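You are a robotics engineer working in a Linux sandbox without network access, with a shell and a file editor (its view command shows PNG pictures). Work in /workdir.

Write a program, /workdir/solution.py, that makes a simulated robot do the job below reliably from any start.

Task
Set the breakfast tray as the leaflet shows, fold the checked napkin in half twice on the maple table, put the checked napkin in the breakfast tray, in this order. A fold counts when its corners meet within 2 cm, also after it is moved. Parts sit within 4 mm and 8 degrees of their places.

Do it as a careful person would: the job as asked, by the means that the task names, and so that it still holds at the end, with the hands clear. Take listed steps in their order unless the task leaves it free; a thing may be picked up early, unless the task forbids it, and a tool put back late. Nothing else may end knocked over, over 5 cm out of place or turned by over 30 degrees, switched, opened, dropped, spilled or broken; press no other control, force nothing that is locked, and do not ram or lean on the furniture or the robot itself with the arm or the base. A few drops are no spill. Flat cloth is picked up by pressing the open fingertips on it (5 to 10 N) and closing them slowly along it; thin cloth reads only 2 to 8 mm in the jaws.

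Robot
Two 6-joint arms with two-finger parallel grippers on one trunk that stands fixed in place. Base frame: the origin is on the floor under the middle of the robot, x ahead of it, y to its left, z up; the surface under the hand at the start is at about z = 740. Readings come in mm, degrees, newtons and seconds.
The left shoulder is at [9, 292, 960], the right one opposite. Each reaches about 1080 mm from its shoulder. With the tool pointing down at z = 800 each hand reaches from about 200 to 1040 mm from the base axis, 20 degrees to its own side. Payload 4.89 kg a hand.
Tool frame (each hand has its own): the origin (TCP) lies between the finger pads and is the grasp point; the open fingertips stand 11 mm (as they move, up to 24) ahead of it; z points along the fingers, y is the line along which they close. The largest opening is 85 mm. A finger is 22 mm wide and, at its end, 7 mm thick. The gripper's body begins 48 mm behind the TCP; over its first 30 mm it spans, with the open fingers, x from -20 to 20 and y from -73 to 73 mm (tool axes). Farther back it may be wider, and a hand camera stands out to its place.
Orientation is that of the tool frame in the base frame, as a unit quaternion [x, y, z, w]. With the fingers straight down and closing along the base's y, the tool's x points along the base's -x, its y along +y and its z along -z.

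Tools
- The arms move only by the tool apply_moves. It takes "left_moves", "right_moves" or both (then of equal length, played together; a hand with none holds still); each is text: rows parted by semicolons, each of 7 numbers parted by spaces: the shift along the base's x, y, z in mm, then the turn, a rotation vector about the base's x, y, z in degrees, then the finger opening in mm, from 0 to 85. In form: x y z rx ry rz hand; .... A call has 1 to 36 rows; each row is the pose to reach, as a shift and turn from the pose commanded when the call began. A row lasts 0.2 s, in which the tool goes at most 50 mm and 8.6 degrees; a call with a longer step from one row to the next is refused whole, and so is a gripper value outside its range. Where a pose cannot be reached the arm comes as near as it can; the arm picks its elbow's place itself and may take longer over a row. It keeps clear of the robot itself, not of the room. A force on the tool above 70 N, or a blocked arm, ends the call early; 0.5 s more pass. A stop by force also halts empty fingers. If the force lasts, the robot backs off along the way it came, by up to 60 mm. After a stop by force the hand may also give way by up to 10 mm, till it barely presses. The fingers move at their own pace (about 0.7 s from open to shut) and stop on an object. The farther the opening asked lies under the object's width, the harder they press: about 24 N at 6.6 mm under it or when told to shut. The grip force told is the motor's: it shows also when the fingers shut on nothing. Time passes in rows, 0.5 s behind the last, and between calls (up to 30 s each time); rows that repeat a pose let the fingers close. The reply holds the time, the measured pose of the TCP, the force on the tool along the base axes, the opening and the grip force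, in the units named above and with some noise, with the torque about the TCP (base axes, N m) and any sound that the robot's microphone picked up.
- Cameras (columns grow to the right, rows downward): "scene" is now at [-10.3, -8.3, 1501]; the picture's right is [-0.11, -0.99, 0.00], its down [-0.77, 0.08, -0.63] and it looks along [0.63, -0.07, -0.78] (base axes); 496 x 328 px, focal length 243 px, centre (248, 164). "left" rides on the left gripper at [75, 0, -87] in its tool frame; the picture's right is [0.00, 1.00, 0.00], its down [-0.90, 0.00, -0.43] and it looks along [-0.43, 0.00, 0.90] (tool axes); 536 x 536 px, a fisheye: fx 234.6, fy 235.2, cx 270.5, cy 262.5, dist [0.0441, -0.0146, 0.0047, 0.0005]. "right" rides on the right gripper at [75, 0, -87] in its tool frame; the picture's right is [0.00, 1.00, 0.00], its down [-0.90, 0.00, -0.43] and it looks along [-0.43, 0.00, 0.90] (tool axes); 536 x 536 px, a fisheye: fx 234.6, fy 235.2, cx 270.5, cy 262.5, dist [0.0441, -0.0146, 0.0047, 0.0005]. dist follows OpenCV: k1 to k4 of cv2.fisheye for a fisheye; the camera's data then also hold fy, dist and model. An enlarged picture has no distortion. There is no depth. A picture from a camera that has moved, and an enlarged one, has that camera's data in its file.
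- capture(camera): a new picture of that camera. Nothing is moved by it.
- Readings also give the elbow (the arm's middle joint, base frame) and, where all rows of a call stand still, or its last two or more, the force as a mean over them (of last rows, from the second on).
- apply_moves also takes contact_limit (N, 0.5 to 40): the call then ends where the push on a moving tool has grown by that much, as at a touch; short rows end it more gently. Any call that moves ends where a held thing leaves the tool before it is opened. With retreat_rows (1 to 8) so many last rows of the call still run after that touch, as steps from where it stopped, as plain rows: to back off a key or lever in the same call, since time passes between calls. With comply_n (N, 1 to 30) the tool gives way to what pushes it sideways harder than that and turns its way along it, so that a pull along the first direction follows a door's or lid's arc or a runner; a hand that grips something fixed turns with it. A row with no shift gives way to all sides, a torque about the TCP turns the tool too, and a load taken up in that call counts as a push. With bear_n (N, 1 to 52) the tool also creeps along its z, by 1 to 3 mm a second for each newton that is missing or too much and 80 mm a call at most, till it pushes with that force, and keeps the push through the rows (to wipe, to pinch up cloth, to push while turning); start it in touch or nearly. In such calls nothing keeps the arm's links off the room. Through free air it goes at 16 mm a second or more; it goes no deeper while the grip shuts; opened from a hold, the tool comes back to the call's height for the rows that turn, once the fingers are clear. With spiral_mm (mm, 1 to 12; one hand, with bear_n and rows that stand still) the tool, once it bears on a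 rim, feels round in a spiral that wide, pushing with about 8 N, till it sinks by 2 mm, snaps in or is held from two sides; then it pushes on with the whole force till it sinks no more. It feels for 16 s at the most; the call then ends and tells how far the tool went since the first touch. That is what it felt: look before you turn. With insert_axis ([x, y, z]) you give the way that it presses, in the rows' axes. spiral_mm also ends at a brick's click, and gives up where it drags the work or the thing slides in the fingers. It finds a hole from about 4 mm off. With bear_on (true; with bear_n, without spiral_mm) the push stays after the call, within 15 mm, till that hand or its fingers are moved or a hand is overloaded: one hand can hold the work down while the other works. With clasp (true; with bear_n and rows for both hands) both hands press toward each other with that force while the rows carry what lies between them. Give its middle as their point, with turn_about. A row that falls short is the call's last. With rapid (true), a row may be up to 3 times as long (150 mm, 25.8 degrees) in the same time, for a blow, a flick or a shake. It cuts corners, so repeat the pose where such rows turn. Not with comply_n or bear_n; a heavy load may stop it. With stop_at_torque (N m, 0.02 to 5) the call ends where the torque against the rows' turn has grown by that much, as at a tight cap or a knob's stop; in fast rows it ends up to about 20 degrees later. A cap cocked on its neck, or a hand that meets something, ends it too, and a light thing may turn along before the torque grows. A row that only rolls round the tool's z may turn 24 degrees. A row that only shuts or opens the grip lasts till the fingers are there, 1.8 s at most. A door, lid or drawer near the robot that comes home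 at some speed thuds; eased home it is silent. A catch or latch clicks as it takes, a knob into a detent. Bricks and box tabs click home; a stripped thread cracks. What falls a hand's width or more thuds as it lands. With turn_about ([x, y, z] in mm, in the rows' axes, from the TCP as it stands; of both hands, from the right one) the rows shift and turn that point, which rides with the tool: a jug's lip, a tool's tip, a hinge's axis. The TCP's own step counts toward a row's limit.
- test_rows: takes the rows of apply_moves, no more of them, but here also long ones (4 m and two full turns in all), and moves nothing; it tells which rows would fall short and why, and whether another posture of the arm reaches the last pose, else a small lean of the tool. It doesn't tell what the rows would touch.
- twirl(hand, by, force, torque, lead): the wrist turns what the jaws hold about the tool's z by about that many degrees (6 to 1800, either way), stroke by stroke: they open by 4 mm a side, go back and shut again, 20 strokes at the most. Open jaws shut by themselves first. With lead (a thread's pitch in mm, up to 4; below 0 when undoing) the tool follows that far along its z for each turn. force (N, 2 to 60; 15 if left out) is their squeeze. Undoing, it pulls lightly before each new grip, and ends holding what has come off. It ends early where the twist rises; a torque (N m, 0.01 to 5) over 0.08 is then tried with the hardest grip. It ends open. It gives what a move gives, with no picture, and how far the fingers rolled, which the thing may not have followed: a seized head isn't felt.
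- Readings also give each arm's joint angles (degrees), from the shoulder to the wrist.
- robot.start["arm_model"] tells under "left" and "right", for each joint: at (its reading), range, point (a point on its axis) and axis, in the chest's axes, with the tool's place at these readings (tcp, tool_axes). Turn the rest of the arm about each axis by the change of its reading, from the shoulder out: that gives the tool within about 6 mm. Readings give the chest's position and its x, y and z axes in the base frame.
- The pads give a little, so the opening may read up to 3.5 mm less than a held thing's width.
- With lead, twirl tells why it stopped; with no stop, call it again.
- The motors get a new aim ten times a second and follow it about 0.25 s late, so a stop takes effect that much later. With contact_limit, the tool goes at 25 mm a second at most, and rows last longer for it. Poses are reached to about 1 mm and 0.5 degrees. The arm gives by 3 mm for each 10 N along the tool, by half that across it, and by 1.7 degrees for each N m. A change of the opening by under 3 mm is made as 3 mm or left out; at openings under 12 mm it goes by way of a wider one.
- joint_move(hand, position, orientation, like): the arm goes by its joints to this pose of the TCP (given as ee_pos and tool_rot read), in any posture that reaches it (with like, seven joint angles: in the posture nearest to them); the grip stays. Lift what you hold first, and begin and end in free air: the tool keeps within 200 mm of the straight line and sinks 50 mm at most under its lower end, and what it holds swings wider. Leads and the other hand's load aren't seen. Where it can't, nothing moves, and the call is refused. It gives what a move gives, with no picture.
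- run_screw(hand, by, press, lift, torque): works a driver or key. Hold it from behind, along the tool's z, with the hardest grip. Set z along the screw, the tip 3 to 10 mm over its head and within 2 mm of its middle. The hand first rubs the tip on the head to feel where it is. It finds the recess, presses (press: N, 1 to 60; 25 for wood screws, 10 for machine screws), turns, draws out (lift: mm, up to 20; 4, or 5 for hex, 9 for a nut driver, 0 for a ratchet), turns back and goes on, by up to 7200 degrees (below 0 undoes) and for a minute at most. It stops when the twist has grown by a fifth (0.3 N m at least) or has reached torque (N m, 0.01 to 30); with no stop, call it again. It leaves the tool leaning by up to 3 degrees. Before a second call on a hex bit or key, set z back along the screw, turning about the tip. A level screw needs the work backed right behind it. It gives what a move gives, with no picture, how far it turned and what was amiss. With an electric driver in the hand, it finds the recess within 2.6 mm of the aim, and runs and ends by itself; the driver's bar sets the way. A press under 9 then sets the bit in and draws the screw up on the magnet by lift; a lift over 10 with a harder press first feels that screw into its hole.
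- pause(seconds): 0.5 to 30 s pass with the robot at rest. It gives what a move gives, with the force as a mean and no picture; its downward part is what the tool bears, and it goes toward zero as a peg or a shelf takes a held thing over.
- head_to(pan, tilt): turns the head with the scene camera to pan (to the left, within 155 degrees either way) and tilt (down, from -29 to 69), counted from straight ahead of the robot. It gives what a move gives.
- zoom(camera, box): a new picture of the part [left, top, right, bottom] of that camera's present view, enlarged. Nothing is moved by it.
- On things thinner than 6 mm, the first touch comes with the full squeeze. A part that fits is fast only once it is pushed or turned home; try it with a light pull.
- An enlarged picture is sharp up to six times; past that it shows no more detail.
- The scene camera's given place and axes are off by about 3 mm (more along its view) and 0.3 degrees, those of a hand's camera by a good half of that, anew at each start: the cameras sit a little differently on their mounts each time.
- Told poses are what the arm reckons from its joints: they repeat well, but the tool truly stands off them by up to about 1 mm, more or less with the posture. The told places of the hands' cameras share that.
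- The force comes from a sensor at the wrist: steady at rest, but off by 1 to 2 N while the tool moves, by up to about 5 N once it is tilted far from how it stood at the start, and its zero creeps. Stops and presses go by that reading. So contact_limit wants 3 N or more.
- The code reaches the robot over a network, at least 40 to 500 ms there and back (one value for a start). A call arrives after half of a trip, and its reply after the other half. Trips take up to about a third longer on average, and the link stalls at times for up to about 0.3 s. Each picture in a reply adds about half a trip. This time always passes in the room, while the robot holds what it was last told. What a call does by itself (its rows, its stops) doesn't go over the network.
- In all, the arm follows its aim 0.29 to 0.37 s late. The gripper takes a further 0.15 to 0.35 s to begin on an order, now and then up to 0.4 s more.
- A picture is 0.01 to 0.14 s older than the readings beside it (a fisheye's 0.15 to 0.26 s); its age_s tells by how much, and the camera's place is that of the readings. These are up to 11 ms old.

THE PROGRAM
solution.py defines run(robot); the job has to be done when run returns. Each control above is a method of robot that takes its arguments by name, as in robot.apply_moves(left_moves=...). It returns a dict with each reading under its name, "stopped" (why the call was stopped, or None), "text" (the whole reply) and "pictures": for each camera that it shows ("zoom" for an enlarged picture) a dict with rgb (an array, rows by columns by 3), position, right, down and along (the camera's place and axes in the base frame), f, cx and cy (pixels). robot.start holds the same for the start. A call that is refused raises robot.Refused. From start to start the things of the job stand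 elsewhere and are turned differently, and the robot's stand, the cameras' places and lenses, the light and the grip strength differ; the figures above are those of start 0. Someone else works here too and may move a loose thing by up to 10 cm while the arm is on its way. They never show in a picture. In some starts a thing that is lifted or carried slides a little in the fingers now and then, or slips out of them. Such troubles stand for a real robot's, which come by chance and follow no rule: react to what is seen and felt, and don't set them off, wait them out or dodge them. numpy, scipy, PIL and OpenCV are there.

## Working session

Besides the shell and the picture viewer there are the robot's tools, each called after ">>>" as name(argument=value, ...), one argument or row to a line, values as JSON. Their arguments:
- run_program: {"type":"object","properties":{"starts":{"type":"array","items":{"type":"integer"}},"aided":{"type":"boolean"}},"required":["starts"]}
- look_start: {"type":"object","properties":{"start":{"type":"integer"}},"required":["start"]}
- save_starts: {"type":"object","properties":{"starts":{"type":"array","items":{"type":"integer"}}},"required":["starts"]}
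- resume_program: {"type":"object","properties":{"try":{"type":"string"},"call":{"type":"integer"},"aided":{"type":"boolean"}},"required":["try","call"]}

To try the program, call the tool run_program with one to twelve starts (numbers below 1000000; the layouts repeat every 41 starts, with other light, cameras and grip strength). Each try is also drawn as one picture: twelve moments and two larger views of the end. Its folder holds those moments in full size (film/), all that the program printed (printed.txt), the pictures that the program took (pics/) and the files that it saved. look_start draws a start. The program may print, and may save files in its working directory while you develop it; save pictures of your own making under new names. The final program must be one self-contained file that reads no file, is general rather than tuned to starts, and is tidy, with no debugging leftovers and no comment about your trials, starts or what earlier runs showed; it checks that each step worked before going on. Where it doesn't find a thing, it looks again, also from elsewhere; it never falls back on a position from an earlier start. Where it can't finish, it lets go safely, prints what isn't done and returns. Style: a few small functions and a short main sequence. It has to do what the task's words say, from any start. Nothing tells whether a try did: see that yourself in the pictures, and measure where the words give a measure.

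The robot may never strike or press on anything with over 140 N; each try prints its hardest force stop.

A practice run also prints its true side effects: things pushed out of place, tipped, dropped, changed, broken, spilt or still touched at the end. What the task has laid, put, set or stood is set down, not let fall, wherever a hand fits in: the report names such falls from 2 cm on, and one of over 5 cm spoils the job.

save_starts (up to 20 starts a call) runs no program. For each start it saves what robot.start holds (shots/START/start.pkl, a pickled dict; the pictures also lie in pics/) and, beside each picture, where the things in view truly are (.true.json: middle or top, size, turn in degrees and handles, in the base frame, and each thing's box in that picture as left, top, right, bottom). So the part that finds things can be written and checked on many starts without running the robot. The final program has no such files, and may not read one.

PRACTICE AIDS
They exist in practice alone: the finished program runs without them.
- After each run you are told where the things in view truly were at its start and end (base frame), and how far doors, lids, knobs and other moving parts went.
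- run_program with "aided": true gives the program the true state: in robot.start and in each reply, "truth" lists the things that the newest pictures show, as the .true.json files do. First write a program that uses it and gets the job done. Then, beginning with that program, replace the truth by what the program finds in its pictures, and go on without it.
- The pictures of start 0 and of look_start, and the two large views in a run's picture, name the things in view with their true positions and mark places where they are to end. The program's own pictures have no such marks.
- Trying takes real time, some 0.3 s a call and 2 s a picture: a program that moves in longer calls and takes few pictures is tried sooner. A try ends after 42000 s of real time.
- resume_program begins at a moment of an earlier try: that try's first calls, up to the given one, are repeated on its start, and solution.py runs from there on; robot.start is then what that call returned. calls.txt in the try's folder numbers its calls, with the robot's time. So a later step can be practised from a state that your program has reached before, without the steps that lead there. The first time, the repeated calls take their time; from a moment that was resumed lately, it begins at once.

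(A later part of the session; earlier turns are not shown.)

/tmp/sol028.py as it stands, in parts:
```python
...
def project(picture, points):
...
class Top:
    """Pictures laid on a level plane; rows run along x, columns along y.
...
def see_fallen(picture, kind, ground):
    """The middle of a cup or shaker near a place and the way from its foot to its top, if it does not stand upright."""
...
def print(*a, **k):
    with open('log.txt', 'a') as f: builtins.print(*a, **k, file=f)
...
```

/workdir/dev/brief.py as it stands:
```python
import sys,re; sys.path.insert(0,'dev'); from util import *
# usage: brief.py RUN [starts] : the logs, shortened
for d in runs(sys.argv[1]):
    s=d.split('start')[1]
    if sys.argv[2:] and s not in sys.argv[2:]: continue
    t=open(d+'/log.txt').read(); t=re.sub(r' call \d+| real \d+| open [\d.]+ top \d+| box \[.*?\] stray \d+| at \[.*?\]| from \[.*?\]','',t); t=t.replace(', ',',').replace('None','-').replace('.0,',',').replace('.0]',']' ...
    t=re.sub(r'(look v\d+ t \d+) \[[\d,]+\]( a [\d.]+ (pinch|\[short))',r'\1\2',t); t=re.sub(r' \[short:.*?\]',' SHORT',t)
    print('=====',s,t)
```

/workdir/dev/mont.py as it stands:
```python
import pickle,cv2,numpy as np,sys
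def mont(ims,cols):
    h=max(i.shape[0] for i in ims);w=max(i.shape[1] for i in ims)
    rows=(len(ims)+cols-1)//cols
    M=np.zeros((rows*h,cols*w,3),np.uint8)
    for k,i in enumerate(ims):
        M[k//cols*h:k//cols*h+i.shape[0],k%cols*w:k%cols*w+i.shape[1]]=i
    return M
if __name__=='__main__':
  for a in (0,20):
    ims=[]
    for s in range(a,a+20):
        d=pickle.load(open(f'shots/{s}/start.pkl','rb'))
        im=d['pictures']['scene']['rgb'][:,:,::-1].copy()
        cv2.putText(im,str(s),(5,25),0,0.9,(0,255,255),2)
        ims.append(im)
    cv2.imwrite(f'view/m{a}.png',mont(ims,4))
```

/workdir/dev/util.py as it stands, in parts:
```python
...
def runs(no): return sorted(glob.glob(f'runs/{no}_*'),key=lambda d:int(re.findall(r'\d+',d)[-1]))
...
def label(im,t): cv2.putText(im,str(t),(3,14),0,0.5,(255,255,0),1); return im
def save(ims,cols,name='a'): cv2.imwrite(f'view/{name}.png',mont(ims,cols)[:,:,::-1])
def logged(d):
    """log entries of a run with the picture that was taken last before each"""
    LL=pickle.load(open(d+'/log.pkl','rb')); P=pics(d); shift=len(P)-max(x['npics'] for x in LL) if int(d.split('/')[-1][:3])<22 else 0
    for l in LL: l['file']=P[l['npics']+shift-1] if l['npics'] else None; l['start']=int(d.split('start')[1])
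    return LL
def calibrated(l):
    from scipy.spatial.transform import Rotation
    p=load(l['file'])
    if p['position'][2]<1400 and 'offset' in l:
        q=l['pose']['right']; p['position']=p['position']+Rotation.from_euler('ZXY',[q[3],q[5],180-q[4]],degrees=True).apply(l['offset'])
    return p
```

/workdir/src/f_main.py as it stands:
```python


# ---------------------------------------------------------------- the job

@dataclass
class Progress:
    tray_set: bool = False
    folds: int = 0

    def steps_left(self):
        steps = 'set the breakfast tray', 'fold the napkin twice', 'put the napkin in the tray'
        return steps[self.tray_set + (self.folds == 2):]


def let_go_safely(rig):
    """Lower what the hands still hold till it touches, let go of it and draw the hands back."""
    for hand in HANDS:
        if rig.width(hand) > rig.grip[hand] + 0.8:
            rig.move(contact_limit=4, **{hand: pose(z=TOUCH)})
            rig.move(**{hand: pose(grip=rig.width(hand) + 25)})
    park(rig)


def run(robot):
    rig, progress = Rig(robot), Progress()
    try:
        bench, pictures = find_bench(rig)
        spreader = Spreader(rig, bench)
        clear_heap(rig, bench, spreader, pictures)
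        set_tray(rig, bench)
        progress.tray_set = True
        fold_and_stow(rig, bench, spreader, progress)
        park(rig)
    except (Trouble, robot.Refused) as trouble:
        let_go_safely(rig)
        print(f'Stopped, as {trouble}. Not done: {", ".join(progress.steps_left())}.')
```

View /workdir/view/a.png

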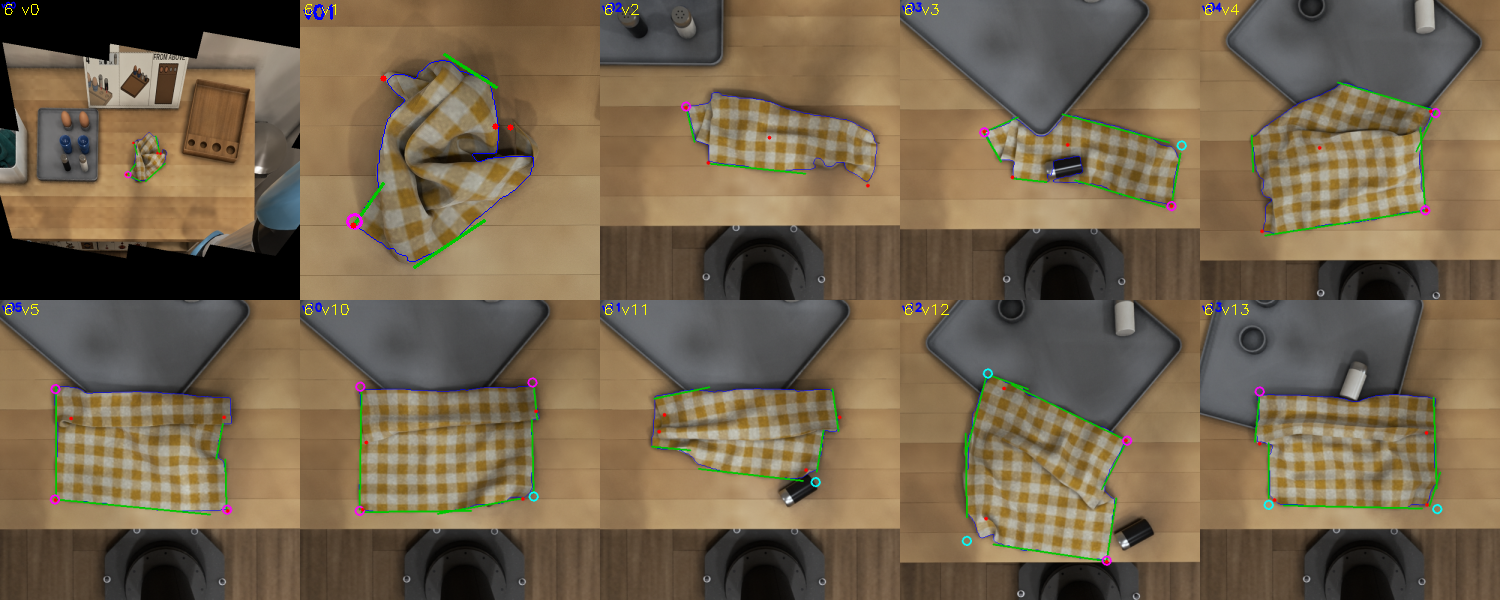

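```bash
cd /workdir && python - <<'E'
import sys; sys.path.insert(0,'dev')
from util import *
for no in ('022','023','027','028'):
  for d in runs(no):
    if not os.path.exists(d+'/log.pkl'): continue
    L=logged(d); last=None; out=[]
    for l in L:
        for t in l.get('truth') or []:
            if t['name']=='grey side tray' and (last is None or np.abs(np.array(t['centre'])-last).max()>4): out.append((round(l['t']),l['call'],[round(v) for v in t['centre']],t['yaw'])); last=np.array(t['centre'])
    if len(out)>1: print(d,out)
E
sed -n 183,252p runs/028_start6/calls.txt | cut -c1-160; ls runs/028_start6/film
```

```text
runs/023_start16 [(94, 55, [743, 138, 749], -95.0), (310, 177, [746, 133, 749], -96.0)]
runs/028_start6 [(65, 44, [754, 235, 749], -91.0), (385, 252, [633, -67, 750], -95.0), (425, 276, [675, 90, 750], -42.0), (462, 300, [675, 97, 750], -41.0), (778, 570, [682, 99, 750], -41.0)]
183 284.8 s apply_moves
184 287.9 s apply_moves
185 288.1 s zoom
186 291.6 s apply_moves
187 292.8 s pause
188 292.9 s zoom
189 294.8 s apply_moves
190 297.4 s apply_moves
191 299.9 s apply_moves
192 305.5 s apply_moves
193 306.7 s pause
194 306.9 s zoom
195 308.7 s apply_moves
196 310.7 s apply_moves
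197 310.9 s zoom
198 312.5 s apply_moves
199 314.3 s apply_moves
200 316.4 s apply_moves
201 317.6 s pause
202 317.8 s zoom
203 320.5 s apply_moves
204 321.7 s pause
205 321.9 s zoom
206 323.3 s apply_moves
207 327.1 s apply_moves
208 328.5 s apply_moves
209 330.4 s apply_moves
210 332.6 s apply_moves
211 334.3 s apply_moves
212 335.7 s apply_moves
213 337.2 s apply_moves
214 338.5 s apply_moves
215 341.2 s apply_moves
216 342.4 s pause
217 342.6 s zoom
218 345.1 s apply_moves
219 346.3 s pause
220 346.5 s zoom
221 347.9 s apply_moves
222 351.2 s apply_moves
223 352.7 s apply_moves
224 354.5 s apply_moves
225 356.9 s apply_moves
226 358.3 s apply_moves
227 359.4 s apply_moves
228 360.8 s apply_moves
229 362.3 s apply_moves
230 365.0 s apply_moves
231 366.2 s pause
232 366.4 s zoom
233 369.0 s apply_moves
234 370.2 s pause
235 370.4 s zoom
236 371.7 s apply_moves
237 373.7 s apply_moves
238 373.9 s zoom
239 376.9 s apply_moves
240 377.1 s zoom
241 379.1 s apply_moves
242 380.3 s head_to
243 380.5 s capture
244 380.8 s zoom
245 381.1 s zoom
246 381.4 s zoom
247 381.7 s zoom
248 382.0 s zoom
249 382.3 s zoom
250 385.0 s apply_moves
251 386.2 s pause
252 386.5 s zoom
00_0s.png
01_73s.png
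02_121s.png
03_230s.png
04_420s.png
05_518s.png
06_637s.png
07_687s.png
08_816s.png
09_1123s.png
10_1247s.png
11_1453s.png
```

```bash
cd /workdir && ls runs/028_start6/pics | sed -n '1,400p' | tr '\n' ' ' | cut -c1-1500; python - <<'E'
import sys; sys.path.insert(0,'dev')
from util import *
L=logged('runs/028_start6')
for l in L:
    if 180<l['t']<430: print(round(l['t']),l['call'],l['tag'],l['file'].split('/')[-1],l['pose']['right'].round(),[(t['name'][-10:],[round(v) for v in t['centre']]) for t in l.get('truth') or [] if 'centre' in t and t['name'] in('grey side tray','small salt shaker','small pepper shaker','boiled egg')])
E
```

```text
000_left.json 000_left.png 000_right.json 000_right.png 000_scene.json 000_scene.png 003_scene.json 003_scene.png 004_zoom.json 004_zoom.png 005_zoom.json 005_zoom.png 006_zoom.json 006_zoom.png 007_zoom.json 007_zoom.png 008_zoom.json 008_zoom.png 009_zoom.json 009_zoom.png 012_zoom.json 012_zoom.png 013_zoom.json 013_zoom.png 014_zoom.json 014_zoom.png 015_zoom.json 015_zoom.png 038_zoom.json 038_zoom.png 039_zoom.json 039_zoom.png 040_zoom.json 040_zoom.png 041_zoom.json 041_zoom.png 045_zoom.json 045_zoom.png 049_zoom.json 049_zoom.png 050_zoom.json 050_zoom.png 053_zoom.json 053_zoom.png 067_zoom.json 067_zoom.png 071_zoom.json 071_zoom.png 079_zoom.json 079_zoom.png 086_zoom.json 086_zoom.png 088_zoom.json 088_zoom.png 091_zoom.json 091_zoom.png 094_scene.json 094_scene.png 095_zoom.json 095_zoom.png 096_zoom.json 096_zoom.png 097_zoom.json 097_zoom.png 098_zoom.json 098_zoom.png 099_zoom.json 099_zoom.png 100_zoom.json 100_zoom.png 104_zoom.json 104_zoom.png 116_zoom.json 116_zoom.png 119_zoom.json 119_zoom.png 122_scene.json 122_scene.png 123_zoom.json 123_zoom.png 124_zoom.json 124_zoom.png 125_zoom.json 125_zoom.png 126_zoom.json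 126_zoom.png 127_zoom.json 127_zoom.png 128_zoom.json 128_zoom.png 131_zoom.json 131_zoom.png 143_zoom.json 143_zoom.png 146_zoom.json 146_zoom.png 149_scene.json 149_scene.png 150_zoom.json 150_zoom.png 151_zoom.json 151_zoom.png 152_zoom.json 152_zoom.png 153_zoom.json 153_zoom.png 154_zoom.json 154_zoom.png 155_zoom.json 155_zoom.png 158
200 133 glance 158_zoom.png [725. -18. 933.  31.  -0.  -0.  73.] [('boiled egg', [844, 235, 772]), ('boiled egg', [843, 155, 772]), ('alt shaker', [648, 156, 772]), ('per shaker', [649, 236, 772]), (' side tray', [754, 235, 749])]
213 139 glance 165_zoom.png [ 728. -514.  907.   35.    0.    0.   44.] [('boiled egg', [844, 235, 772]), ('boiled egg', [843, 155, 772]), ('alt shaker', [648, 156, 772]), ('per shaker', [649, 236, 772])]
221 145 glance 172_zoom.png [ 726. -516.  923.   35.    0.    0.   59.] [('boiled egg', [844, 235, 772]), ('boiled egg', [843, 155, 772]), ('alt shaker', [648, 156, 772]), ('per shaker', [649, 236, 772])]
229 150 glance 178_zoom.png [796. 123. 910.  36.  19.  -0.  65.] [('boiled egg', [844, 235, 772]), ('boiled egg', [843, 155, 772]), ('alt shaker', [648, 156, 772]), ('per shaker', [649, 236, 772]), (' side tray', [754, 235, 749])]
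243 156 glance 185_zoom.png [ 698. -479.  929.   36.   19.   -0.   36.] [('boiled egg', [844, 235, 772]), ('boiled egg', [702, -477, 918]), ('alt shaker', [648, 156, 772]), ('per shaker', [649, 236, 772])]
254 164 egg 193_zoom.png [ 699. -440.  868.  -13.   30.    0.   85.] [('boiled egg', [844, 235, 772]), ('boiled egg', [737, -450, 797]), ('alt shaker', [648, 156, 772]), ('per shaker', [649, 236, 772])]
258 167 egg 197_zoom.png [ 724. -488.  867.   68.   30.    0.   85.] [('boiled egg', [844, 235, 772]), ('boiled egg', [737, -450, 797]), ('alt shaker', [648, 156, 772]), ('per shaker', [649, 236, 772])]
278 179 egg 210_zoom.png [ 698. -440.  868.  -13.   30.   -0.   85.] [('boiled egg', [844, 235, 772]), ('boiled egg', [737, -450, 797]), ('alt shaker', [648, 156, 772]), ('per shaker', [649, 236, 772])]
282 182 egg 213_zoom.png [ 724. -489.  868.   68.   30.   -0.   85.] [('boiled egg', [844, 235, 772]), ('boiled egg', [737, -450, 797]), ('alt shaker', [648, 156, 772]), ('per shaker', [649, 236, 772])]
292 188 glance 220_zoom.png [780. 184. 898.  40.  31.   0.  65.] [('boiled egg', [844, 235, 772]), ('boiled egg', [737, -450, 797]), ('alt shaker', [648, 156, 772]), ('per shaker', [649, 236, 772]), (' side tray', [754, 235, 749])]
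306 194 glance 227_zoom.png [ 666. -558.  917.   35.   30.    0.   36.] [('boiled egg', [666, -559, 908]), ('boiled egg', [737, -450, 797]), ('alt shaker', [444, -74, 757]), ('per shaker', [439, 28, 756])]
316 202 egg 235_zoom.png [ 688. -501.  868.  -18.   30.   -0.   85.] [('boiled egg', [724, -518, 795]), ('boiled egg', [737, -450, 797]), ('alt shaker', [444, -74, 757]), ('per shaker', [439, 28, 756])]
320 205 egg 239_zoom.png [ 708. -551.  867.   62.   30.    0.   85.] [('boiled egg', [724, -518, 795]), ('boiled egg', [737, -450, 797]), ('alt shaker', [444, -74, 757]), ('per shaker', [439, 28, 756])]
341 217 egg 252_zoom.png [ 688. -501.  868.  -18.   30.    0.   85.] [('boiled egg', [724, -518, 797]), ('boiled egg', [737, -450, 797]), ('alt shaker', [444, -74, 757]), ('per shaker', [439, 28, 756])]
345 220 egg 255_zoom.png [ 707. -551.  867.   62.   30.   -0.   85.] [('boiled egg', [724, -518, 797]), ('boiled egg', [737, -450, 797]), ('alt shaker', [444, -74, 757]), ('per shaker', [439, 28, 756])]
365 232 egg 268_zoom.png [ 688. -502.  868.  -18.   30.    1.   85.] [('boiled egg', [724, -518, 797]), ('boiled egg', [737, -450, 797]), ('alt shaker', [444, -74, 757]), ('per shaker', [439, 28, 756])]
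369 235 egg 271_zoom.png [ 708. -551.  867.   62.   30.   -0.   85.] [('boiled egg', [724, -518, 797]), ('boiled egg', [737, -450, 797]), ('alt shaker', [444, -74, 757]), ('per shaker', [439, 28, 756])]
385 252 glance 289_zoom.png [443. -79. 933.  42.  -0.   0.  54.] [('boiled egg', [724, -518, 797]), ('boiled egg', [737, -450, 797]), ('alt shaker', [444, -74, 757]), ('per shaker', [439, 28, 756]), (' side tray', [633, -67, 750])]
425 276 glance 314_zoom.png [723. -22. 934.  31.   0.  -0.  54.] [('boiled egg', [724, -518, 797]), ('boiled egg', [737, -450, 797]), ('alt shaker', [706, -22, 759]), ('per shaker', [427, 27, 756]), (' side tray', [675, 90, 750])]
```

```bash
cd /workdir && python - <<'E'
import sys; sys.path.insert(0,'dev')
from util import *
d='runs/028_start6/'
fs=[f for f in sorted(glob.glob(d+'pics/*.png')) if 216<=int(os.path.basename(f)[:3])<=231 or 276<=int(os.path.basename(f)[:3])<=289]
print([os.path.basename(f) for f in fs])
ims=[]
for f in [d+'film/03_230s.png',d+'film/04_420s.png']+[d+f'pics/{n}.png' for n in ('217_zoom','220_zoom','227_zoom','231_zoom','280_scene','289_zoom') if os.path.exists(d+f'pics/{n}.png')]:
    im=cv2.imread(f)[:,:,::-1]; k=480/max(im.shape[:2]); im=cv2.resize(im,None,fx=k,fy=k,interpolation=cv2.INTER_AREA); o=np.zeros((480,480,3),np.uint8); o[:im.shape[0],:im.shape[1]]=im; ims.append(label(o,f[-14:]))
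save(ims,4)
E
ls runs/028_start6/printed.txt -la; ls runs | tail -15; ls
```

```text
['217_zoom.png', '220_zoom.png', '227_zoom.png', '230_zoom.png', '276_zoom.png', '280_scene.png', '281_zoom.png', '282_zoom.png', '283_zoom.png', '284_zoom.png', '285_zoom.png', '286_zoom.png', '289_zoom.png']
-rw-r--r-- 1 agent agent 0 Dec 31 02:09 runs/028_start6/printed.txt
027_start33
027_start5
027_start7
028_start11
028_start12
028_start14
028_start15
028_start17
028_start18
028_start2
028_start3
028_start4
028_start6
028_start8
028_start9
__pycache__
dev
old
pics
runs
shots
solution.py
src
start0
view
```

View /workdir/view/a.png

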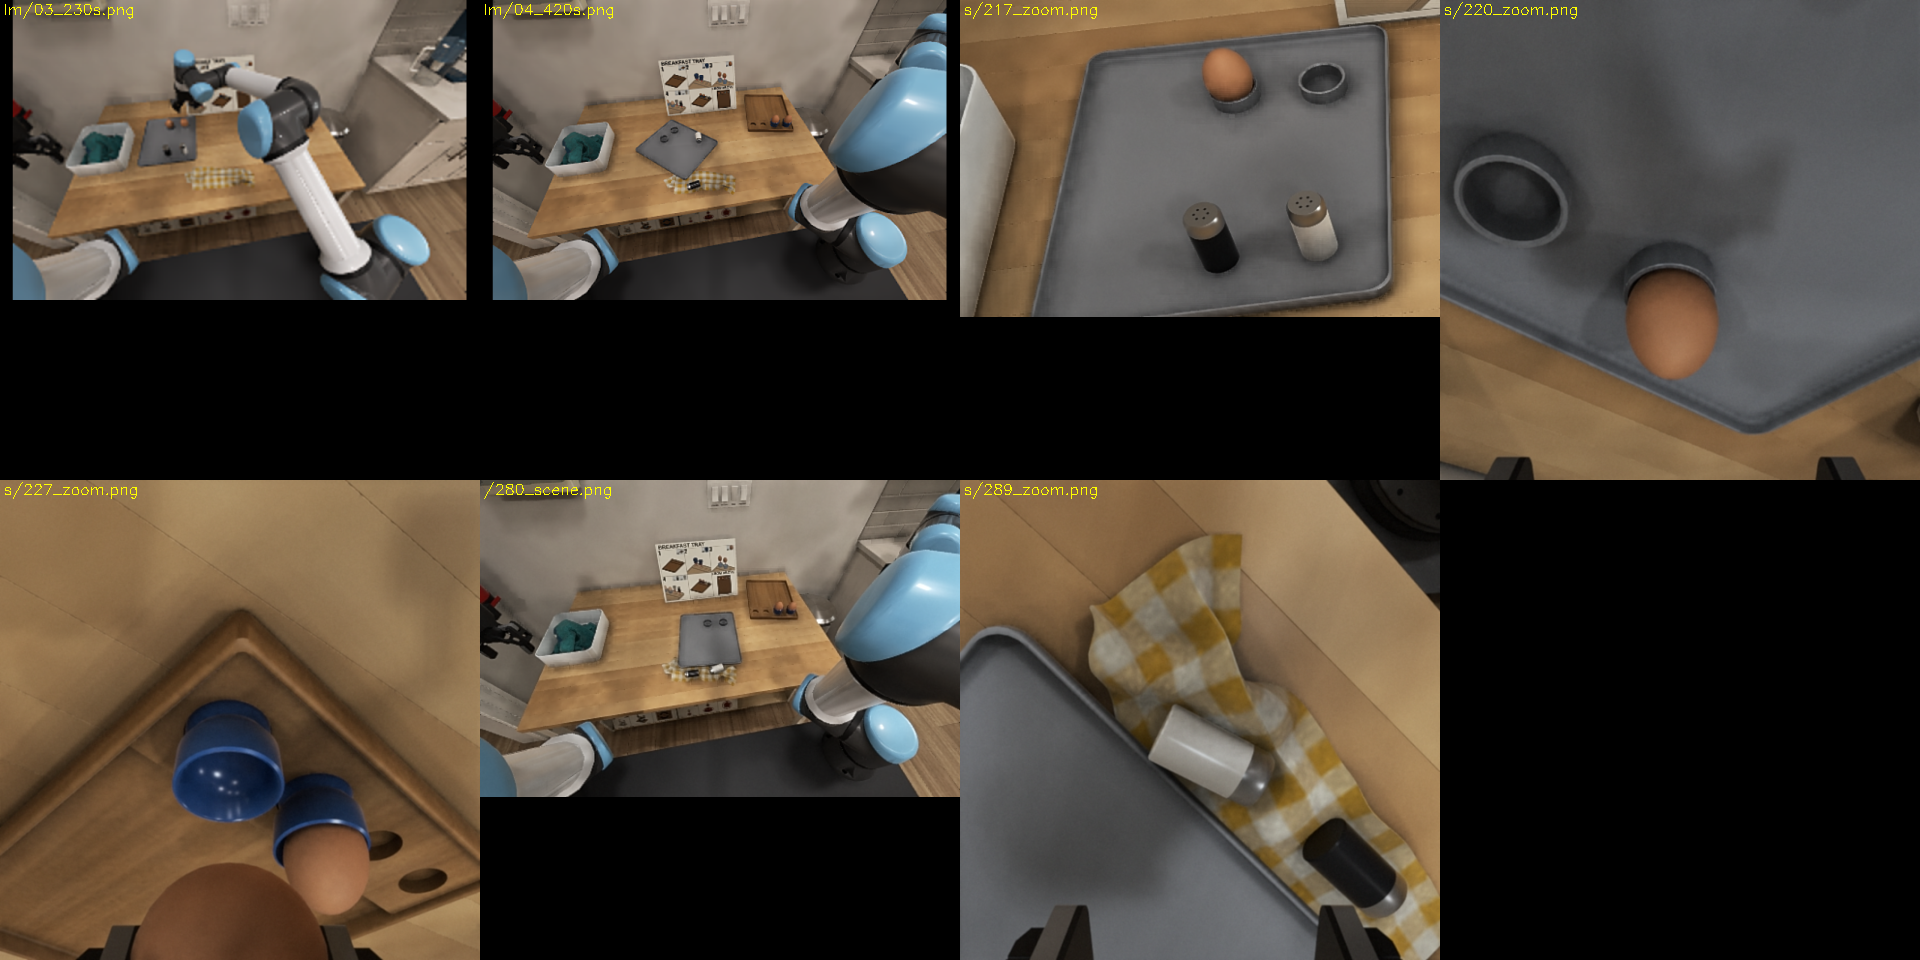

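```bash
cd /workdir; python - <<'E'
import sys; sys.path.insert(0,'dev'); sys.path.insert(0,'.')
from util import *; import solution as S
L=[l for l in logged('runs/028_start6') if l['call']==188][0]
p=calibrated(L); ims=[]
for c in ((843,155),(844,235)):
  im=cv2.resize(p['rgb'],None,fx=1.5,fy=1.5).copy()
  for r,z,col in ((21,756.5,(255,0,0)),(21,744.5,(0,255,0))):
    q=S.project(p,[(c[0]+r*np.cos(a),c[1]+r*np.sin(a),z) for a in np.linspace(0,6.283,24)])*1.5
    for u in q: cv2.circle(im,tuple(int(v) for v in u),1,col,-1)
  u=q.mean(0).astype(int); im=np.pad(im,((150,150),(150,150),(0,0)))[u[1]:u[1]+300,u[0]:u[0]+300]; ims.append(cv2.resize(im,(600,600)))
save(ims,2)
E
python dev/brief.py 028 2 12 15 | awk '/=====/{p=1} /^TRAY/{p=0} p' | grep -v '^    egg' | cut -c1-260 | awk '/=====/{n=0} /^salt|^pepp|=====/{if(n++<9)print}'
```

```text
===== 2 
salt s t367 c250 found [-3.2,1.2] fallen - - (90,-152.0)
salt s t384 c266 found ? fallen ? [0.5,-0.87,0] - tilt 0 see ? w 24.0 MISS tilt 0 see ? w 51.6 MISS moved False t 415
salt s t422 c294 found ? fallen - - -
salt s t440 c310 found ? fallen - - -
salt s t456 c326 found ? fallen ? [1,0,0] - tilt 0 see ? w 51.6 MISS [STOP: stopped in row 12 (right hand): the force on the tool passed its limit] tilt 0 see ? w 80.4 MISS moved False t 486
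salt s t490 c352 found ? fallen - - -
salt s t506 c368 found ? fallen ? [0.94,0.34,0] - tilt 0 see ? w 24.0 MISS tilt 0 see ? w 51.2 MISS moved False t 535
salt s t539 c396 found ? fallen - - -
===== 12 
salt s t56 c46 found [-3.2,3] tilt 0 see [0.3,0.9] w 29.7  [STOP: stopped in row 5 (right hand): the held thing left the tool; the comma] TOPPLE yaw -19
salt s t228 c166 found [-1.2,4.2] fallen - - (90,24.0)
salt s t244 c182 found ? fallen ? [0.64,0.77,0] - tilt 0 see ? w 24.8 MISS tilt 0 see ? w 50.8 MISS moved False t 272
salt s t276 c210 found ? fallen - - -
salt s t290 c226 found ? fallen - - -
salt s t308 c242 found ? fallen ? [-0,-1,0] - tilt 0 see ? w 53.7 MISS tilt 0 see ? w 74.5 MISS moved False t 335
salt s t339 c268 found ? fallen - - -
salt s t353 c284 found ? fallen - - -
===== 15 
salt s t61 c46 found [-4.7,3.2] tilt 0 see [0.5,-0.2] w 24.9 MISS
salt s t270 c181 found [-4.7,2.8] tilt 0 see [0.1,-0.4] w 54.8 MISS
salt s t282 c190 found [-4.8,2.8] tilt 0 see [0.4,-0.4] w 53.1 MISS
salt s t297 c199 found [-4.8,2.8] tilt 0 see [0.3,-0.4] w 54.5 MISS
salt s t311 c208 found [-4.8,2.8] tilt 0 see [0.1,-0.5] w 54.5 MISS
salt s t325 c217 found [-4.8,2.6] tilt 0 see [0.4,-1] w 29.9  w 29.9 seat [-1.4,0.2] False high [0.1,0,1]  sits [0.5,-0.6]
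pepper t353 c234 found [-4,3.2] tilt 0 see [0.8,0.1] w 29.3  w 29.3 seat [-0.6,-0.3] False high [0.5,0.2,1.7]  sits [1,-0.9]
```

View /workdir/view/a.png

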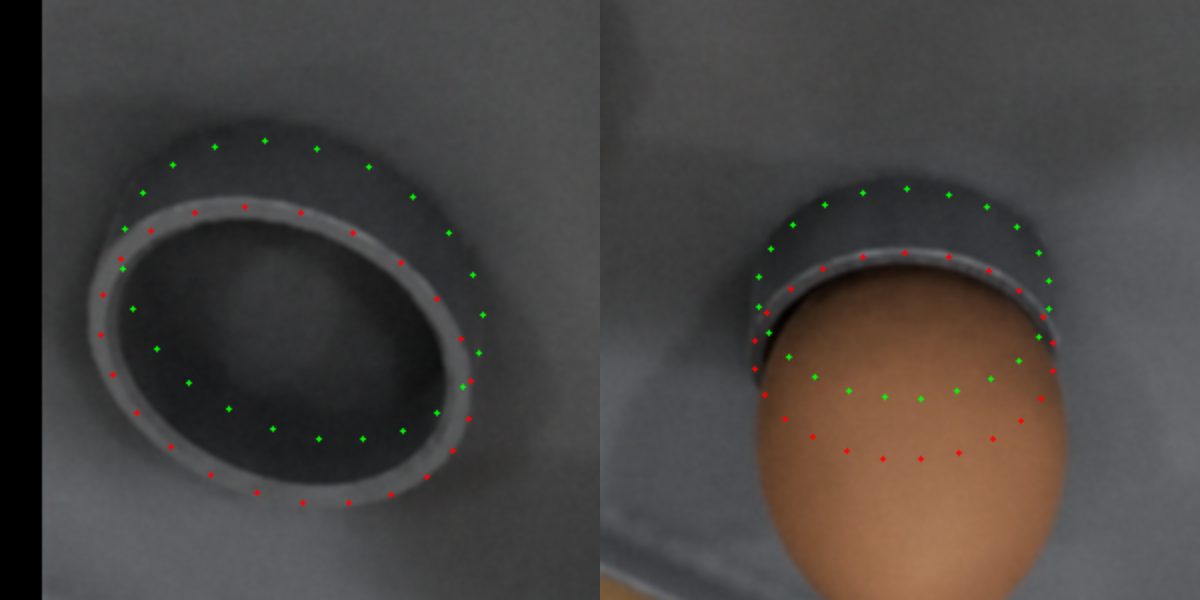

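```bash
cd /workdir && python dev/brief.py 028 2 | awk '/^TRAY/{exit} 1' | grep -v '^    egg' | cut -c1-230 | head -12; python - <<'E'
import sys; sys.path.insert(0,'dev'); sys.path.insert(0,'.')
from util import *; import solution as S
# all glances that show a lying shaker or cup near the looked-at point
for no in ('022','023','027','028'):
  for d in runs(no):
    if not os.path.exists(d+'/log.pkl'): continue
    for l in logged(d):
        if l['tag']!='glance' or 'truth' not in l: continue
        for t in l['truth']:
            if t['name'] in('small salt shaker','small pepper shaker','egg cup') and t.get('tilt',0)>30 and np.hypot(*(np.array(t['centre'][:2])-l['point'][:2]))<60:
                print(d[5:],round(l['t']),l['file'][-12:],t['name'][-13:],t['centre'],t['tilt'],t['yaw'],l['point'].round())
E
```

```text
===== 2 
check v1 t 10 [147,4,183,126,147,181] a 0.21 pinch [7.2] pinch [2] un [2] trail right
look v2 t 49 [171,145,168,194,290,49] a 0.36
calib [1.5,1.4] [-12.6,7] [-0.6,-0]
egg cu t56 c41 found [-6.2,6.8] tilt 0 see [0.5,-0.7] w 48.0  TOPPLE yaw -67
egg cu t84 c54 found [-6.5,5.5] fallen - - (0,-89.0) tilt 3 see [0.3,-0.8] w 47.6  w 47.6 seat [-0.6,-0.1] False high [0.6,0.1,0.4]  sits [0.2,-1.2]
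egg cu t119 c83 found [4.4,-3.8] fallen [1.6,-1.2] [-0.34,0.94,0] (83,-165.0) tilt 0 see [1.6,-1.2] w 47.2  moved True t 145
egg cu t152 c107 found [14.4,5.6] fallen [-0.4,-0.2] [-1,0,0] (82,-98.0) tilt 55 see [-8.4,-0.2] w 48.0  moved True t 183
egg cu t190 c131 found [17.2,3.6] fallen - - (0,74.0) tilt 0 see [0.9,-0.2] w 46.8  w 46.8 seat [-0.5,0.6] False high [-0.1,0,0.2]  sits [0.6,-0.1]
egg    t221 c148 found [-9.8,4.7] tilt 11 see [1.4,-0.5] w 41.6  w 41.6 seat [0.5,-1] [0.2,-1.2] high [0.9,-0,5.4]  rel [1,-1,6]
egg    t302 c201 found [-10.1,4.7] tilt 21 see [2.2,-0.1] w 41.6  w 41.6 seat [-0.8,0.9] [0.6,-0.1] high [0.8,-0.3,6.8]  rel [-1,-1,7]
salt s t367 c250 found [-3.2,1.2] fallen - - (90,-152.0)
028_start2 125 103_zoom.png egg cup [694.0, -63.0, 763.0] 83 -165.0 [698. -67. 783.]
028_start2 158 130_zoom.png egg cup [700.0, -76.0, 762.0] 82 -98.0 [714. -70. 783.]
028_start2 373 287_zoom.png l salt shaker [604.0, 156.0, 759.0] 90 -152.0 [601. 157. 788.]
028_start2 723 586_zoom.png l salt shaker [703.0, -77.0, 755.0] 90 -85.0 [710. -70. 784.]
028_start3 472 300_zoom.png pepper shaker [664.0, -25.0, 755.0] 90 0.0 [632. -18. 784.]
028_start3 513 325_zoom.png pepper shaker [700.0, -65.0, 755.0] 90 -90.0 [703. -63. 784.]
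028_start4 328 235_zoom.png l salt shaker [719.0, -99.0, 755.0] 90 -10.0 [714. -87. 784.]
028_start4 365 260_zoom.png l salt shaker [706.0, -106.0, 755.0] 90 -90.0 [ 716. -101.  784.]
028_start6 127 104_zoom.png egg cup [734.0, -5.0, 763.0] 83 -37.0 [743.   5. 783.]
028_start6 161 131_zoom.png egg cup [706.0, -16.0, 763.0] 83 -96.0 [687. -15. 783.]
028_start6 385 289_zoom.png l salt shaker [444.0, -74.0, 757.0] 89 14.0 [445. -80. 784.]
028_start6 425 314_zoom.png l salt shaker [706.0, -22.0, 759.0] 90 90.0 [723. -22. 784.]
028_start6 462 339_zoom.png l salt shaker [719.0, -17.0, 759.0] 90 -87.0 [724. -17. 784.]
028_start6 659 515_zoom.png pepper shaker [427.0, 27.0, 756.0] 92 9.0 [474.  -5. 784.]
028_start6 675 531_zoom.png pepper shaker [427.0, 27.0, 756.0] 92 9.0 [424. -29. 784.]
028_start8 137 108_zoom.png egg cup [710.0, -231.0, 763.0] 83 -95.0 [ 737. -228.  783.]
028_start9 131 097_zoom.png egg cup [763.0, -134.0, 763.0] 83 160.0 [ 771. -132.  783.]
028_start9 173 124_zoom.png egg cup [700.0, -124.0, 762.0] 84 -91.0 [ 715. -121.  783.]
028_start11 317 238_zoom.png pepper shaker [829.0, -196.0, 755.0] 90 -13.0 [ 801. -179.  784.]
028_start11 352 264_zoom.png pepper shaker [771.0, -219.0, 755.0] 90 91.0 [ 736. -212.  784.]
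028_start11 391 290_zoom.png pepper shaker [756.0, -219.0, 768.0] 180 -35.0 [ 747. -214.  784.]
028_start11 432 316_zoom.png pepper shaker [748.0, -222.0, 755.0] 90 117.0 [ 719. -219.  784.]
028_start11 470 341_zoom.png pepper shaker [756.0, -216.0, 755.0] 90 -89.0 [ 762. -209.  784.]
028_start12 84 077_zoom.png l salt shaker [679.0, -2.0, 759.0] 90 24.0 [704.  21. 788.]
028_start12 234 199_zoom.png l salt shaker [690.0, 3.0, 759.0] 90 24.0 [689.   7. 788.]
028_start14 109 101_zoom.png egg cup [683.0, -172.0, 763.0] 83 -133.0 [ 695. -181.  783.]
028_start14 142 129_zoom.png egg cup [708.0, -165.0, 763.0] 83 -95.0 [ 687. -163.  783.]
028_start17 277 226_zoom.png pepper shaker [705.0, -147.0, 755.0] 90 -98.0 [ 716. -145.  784.]
028_start18 101 092_zoom.png egg cup [700.0, -129.0, 762.0] 82 -1.0 [ 707. -132.  783.]
028_start18 132 119_zoom.png egg cup [701.0, -113.0, 763.0] 83 -97.0 [ 677. -111.  783.]
028_start18 350 296_zoom.png pepper shaker [617.0, -155.0, 755.0] 90 -57.0 [ 616. -145.  784.]
028_start18 379 321_zoom.png pepper shaker [698.0, -106.0, 755.0] 90 -90.0 [ 707. -103.  784.]
```

```bash
cd /workdir && python - <<'E'
import sys; sys.path.insert(0,'dev'); sys.path.insert(0,'.')
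from util import *
last=None
for l in logged('runs/028_start2'):
    if l['t']>400: break
    if 'truth' in l:
        print(round(l['t']),l['call'],l['tag'],l['pose']['right'].round().astype(int).tolist(),[(t['name'][-8:],[round(v) for v in t['centre']],t.get('tilt')) for t in l['truth'] if t['name'] in ('small salt shaker','small pepper shaker')+(('egg cup','boiled egg') if l['t']<70 else ())])
E
```

```text
53 37 glance [706, -530, 907, 50, 0, 0, 70] [('egg cup', [722, 178, 766], 0), ('iled egg', [832, 181, 772], 3), ('egg cup', [723, 98, 766], 0), ('iled egg', [833, 101, 772], 3), ('t shaker', [638, 96, 772], 0), ('r shaker', [637, 176, 772], 0)]
56 40 glance [706, -529, 907, -69, 0, 0, 70] [('egg cup', [722, 178, 766], 0), ('iled egg', [832, 181, 772], 3), ('egg cup', [723, 98, 766], 0), ('iled egg', [833, 101, 772], 3), ('t shaker', [638, 96, 772], 0), ('r shaker', [637, 176, 772], 0)]
61 44 glance [716, 105, 938, 38, 0, 0, 73] [('egg cup', [722, 178, 766], 0), ('iled egg', [832, 181, 772], 3), ('egg cup', [723, 98, 766], 0), ('iled egg', [833, 101, 772], 3), ('t shaker', [638, 96, 772], 0), ('r shaker', [637, 176, 772], 0)]
87 57 glance [708, 177, 937, 42, 3, 0, 73] [('t shaker', [604, 156, 759], 90), ('r shaker', [637, 177, 772], 0)]
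102 63 glance [676, -579, 906, -55, 4, 0, 44] [('t shaker', [604, 156, 759], 90), ('r shaker', [637, 177, 772], 0)]
111 70 glance [676, -579, 920, -55, 4, 0, 59] [('t shaker', [604, 156, 759], 90), ('r shaker', [637, 177, 772], 0)]
125 86 glance [698, -66, 933, 29, 0, 0, 73] [('t shaker', [604, 156, 759], 90), ('r shaker', [637, 177, 772], 0)]
158 110 glance [714, -70, 933, 28, 0, 0, 73] [('t shaker', [604, 156, 759], 90), ('r shaker', [637, 177, 772], 0)]
196 134 glance [718, -68, 932, 28, 0, 0, 73] [('t shaker', [604, 156, 759], 90), ('r shaker', [637, 177, 772], 0)]
209 140 glance [694, -522, 906, 34, 0, 0, 44] [('t shaker', [604, 156, 759], 90), ('r shaker', [637, 177, 772], 0)]
217 146 glance [693, -522, 922, 35, 0, 0, 59] [('t shaker', [604, 156, 759], 90), ('r shaker', [637, 177, 772], 0)]
225 151 glance [798, 88, 915, 35, 12, 0, 65] [('t shaker', [604, 156, 759], 90), ('r shaker', [637, 177, 772], 0)]
238 157 glance [665, -563, 936, -55, 11, 0, 36] [('t shaker', [604, 156, 759], 90), ('r shaker', [637, 177, 772], 0)]
249 165 egg [645, -570, 867, -25, 30, 0, 85] [('t shaker', [604, 156, 759], 90), ('r shaker', [637, 177, 772], 0)]
252 168 egg [659, -622, 868, 55, 30, 0, 85] [('t shaker', [604, 156, 759], 90), ('r shaker', [637, 177, 772], 0)]
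271 180 egg [644, -571, 868, -25, 30, 0, 85] [('t shaker', [604, 156, 759], 90), ('r shaker', [637, 177, 772], 0)]
274 183 egg [659, -623, 867, 55, 30, 0, 85] [('t shaker', [604, 156, 759], 90), ('r shaker', [637, 177, 772], 0)]
292 195 egg [644, -570, 868, -25, 30, 0, 85] [('t shaker', [604, 156, 759], 90), ('r shaker', [637, 177, 772], 0)]
296 198 egg [659, -623, 867, 55, 30, 0, 85] [('t shaker', [604, 156, 759], 90), ('r shaker', [637, 177, 772], 0)]
305 204 glance [778, 151, 908, 38, 21, 0, 65] [('t shaker', [604, 156, 759], 90), ('r shaker', [637, 177, 772], 0)]
318 210 glance [649, -553, 927, 35, 22, 0, 36] [('t shaker', [604, 156, 759], 90), ('r shaker', [637, 177, 772], 0)]
328 218 egg [654, -508, 868, -20, 30, 0, 85] [('t shaker', [604, 156, 759], 90), ('r shaker', [637, 177, 772], 0)]
332 221 egg [674, -560, 867, 61, 30, 0, 85] [('t shaker', [604, 156, 759], 90), ('r shaker', [637, 177, 772], 0)]
352 233 egg [654, -509, 867, -19, 30, 0, 85] [('t shaker', [604, 156, 759], 90), ('r shaker', [637, 177, 772], 0)]
356 236 egg [673, -559, 867, 61, 30, 0, 85] [('t shaker', [604, 156, 759], 90), ('r shaker', [637, 177, 772], 0)]
373 253 glance [600, 157, 938, 47, 0, 0, 54] [('t shaker', [604, 156, 759], 90), ('r shaker', [637, 177, 772], 0)]
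389 269 glance [627, -678, 934, -24, 0, 0, 54] [('t shaker', [604, 156, 759], 90), ('r shaker', [637, 177, 772], 0)]
```

```bash
cd /workdir && cat > dev/fallen_data.py <<'E'
import sys; sys.path.insert(0,'dev'); sys.path.insert(0,'.')
from util import *
NAMES={'small salt shaker':'SALT','small pepper shaker':'PEPPER','egg cup':'CUP'}
def data():
    out=[]
    for no in ('027','028'):
      for d in runs(no):
        for l in logged(d):
            if l['tag']!='glance' or 'truth' not in l or l['pose']['right'][6] not in (54,73): continue
            kinds=('CUP',) if l['pose']['right'][6]==73 else ('SALT','PEPPER')
            near=[t for t in l['truth'] if NAMES.get(t['name']) in kinds and np.hypot(*(np.array(t['centre'][:2])-l['point'][:2]))<65]
            l['near']=near; l['kinds']=kinds; l['run']=d[5:]; out.append(l)
    return out
E
python - <<'E'
import sys; sys.path.insert(0,'dev'); sys.path.insert(0,'.')
from fallen_data import *; import solution as S
ims=[]
for l in data():
    if l['kinds']==('CUP',) or any(t['tilt']<30 for t in l['near']) and not any(t['tilt']>30 for t in l['near']): continue
    g=np.array(l['point'])-(0,0,44); p=calibrated(l); top=S.Top([p],g,85,g[2]+20,0.8)
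    r=S.see_fallen(p,S.SALT,g); im=top.rgb.astype(np.uint8)[::-1,::-1].copy()
    ims.append(label(im,f"{l['run'][9:]} t{l['t']:.0f} {'S' if r else '-'}"))
print(len(ims)); save(ims,9)
E
```

```text
Traceback (most recent call last):
  File "<stdin>", line 7, in <module>
  File "/workdir/solution.py", line 1820, in g
    r = f(*a, **k); after(r, *a, **k); return r
                    ~~~~~^^^^^^^^^^^^
  File "/workdir/solution.py", line 1896, in _fallen
    t = true_part(kind, ground); print(' fallen', r and (fmt(r[0][:2] - t['centre'][:2]) if t else '?'), r and fmt(r[1], 2), t and (t.get('tilt'), t.get('yaw')), end='')
  File "/workdir/solution.py", line 1825, in true_part
    c = [t for t in RIG[0].robot.latest if t['name'] == NAME[kind.name] and 'centre' in t and dist(t['centre'][:2], xy[:2]) < 60]
                    ~~~^^^
IndexError: list index out of range
```

View /workdir/view/a.png

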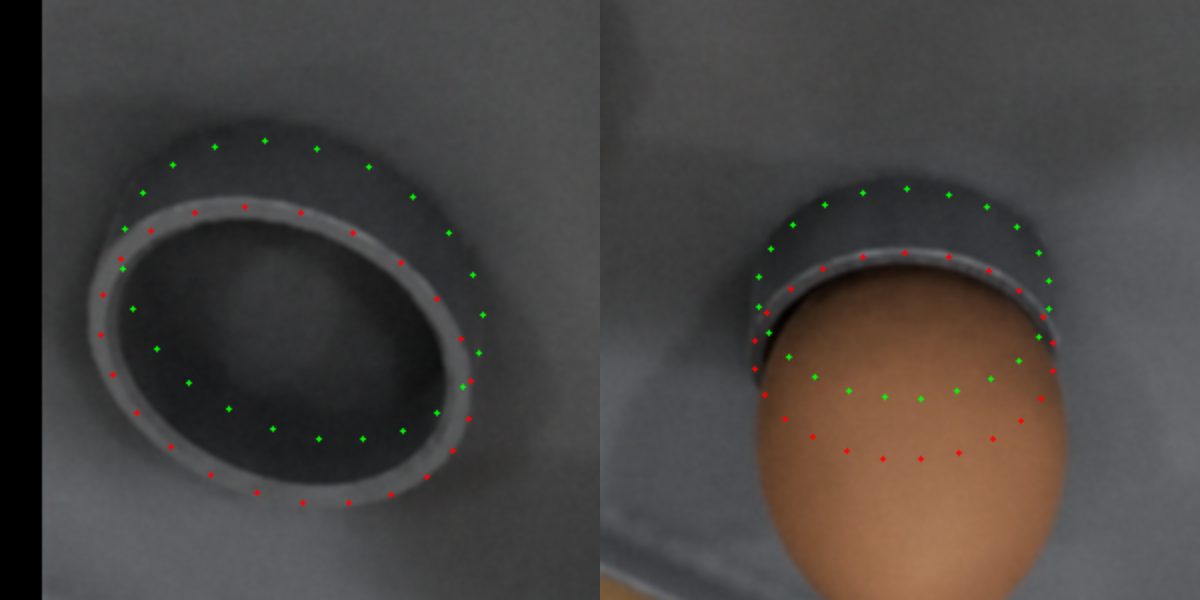

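```bash
cd /workdir && cat > dev/clean.sh <<'E'
#!/bin/sh
cd /workdir; cat src/a_base.py src/b_tray.py src/b2_set.py src/c_see.py src/d_act.py src/e_napkin.py src/f_main.py > dev/clean.py; python -m py_compile dev/clean.py
E
sh dev/clean.sh; python - <<'E'
import sys; sys.path.insert(0,'dev'); sys.path.insert(0,'.')
from fallen_data import *; import clean as S
ims=[]
for l in data():
    if l['kinds']==('CUP',) or any(t['tilt']<30 for t in l['near']) and not any(t['tilt']>30 for t in l['near']): continue
    g=np.array(l['point'])-(0,0,44); p=calibrated(l); top=S.Top([p],g,85,g[2]+20,0.8)
    r=S.see_fallen(p,S.SALT,g); im=top.rgb.astype(np.uint8)[::-1,::-1].copy()
    ims.append(label(im,f"{l['run'][9:]} t{l['t']:.0f} {'S' if r else '-'}"))
print(len(ims)); save(ims,9)
E
```

```text
67
```

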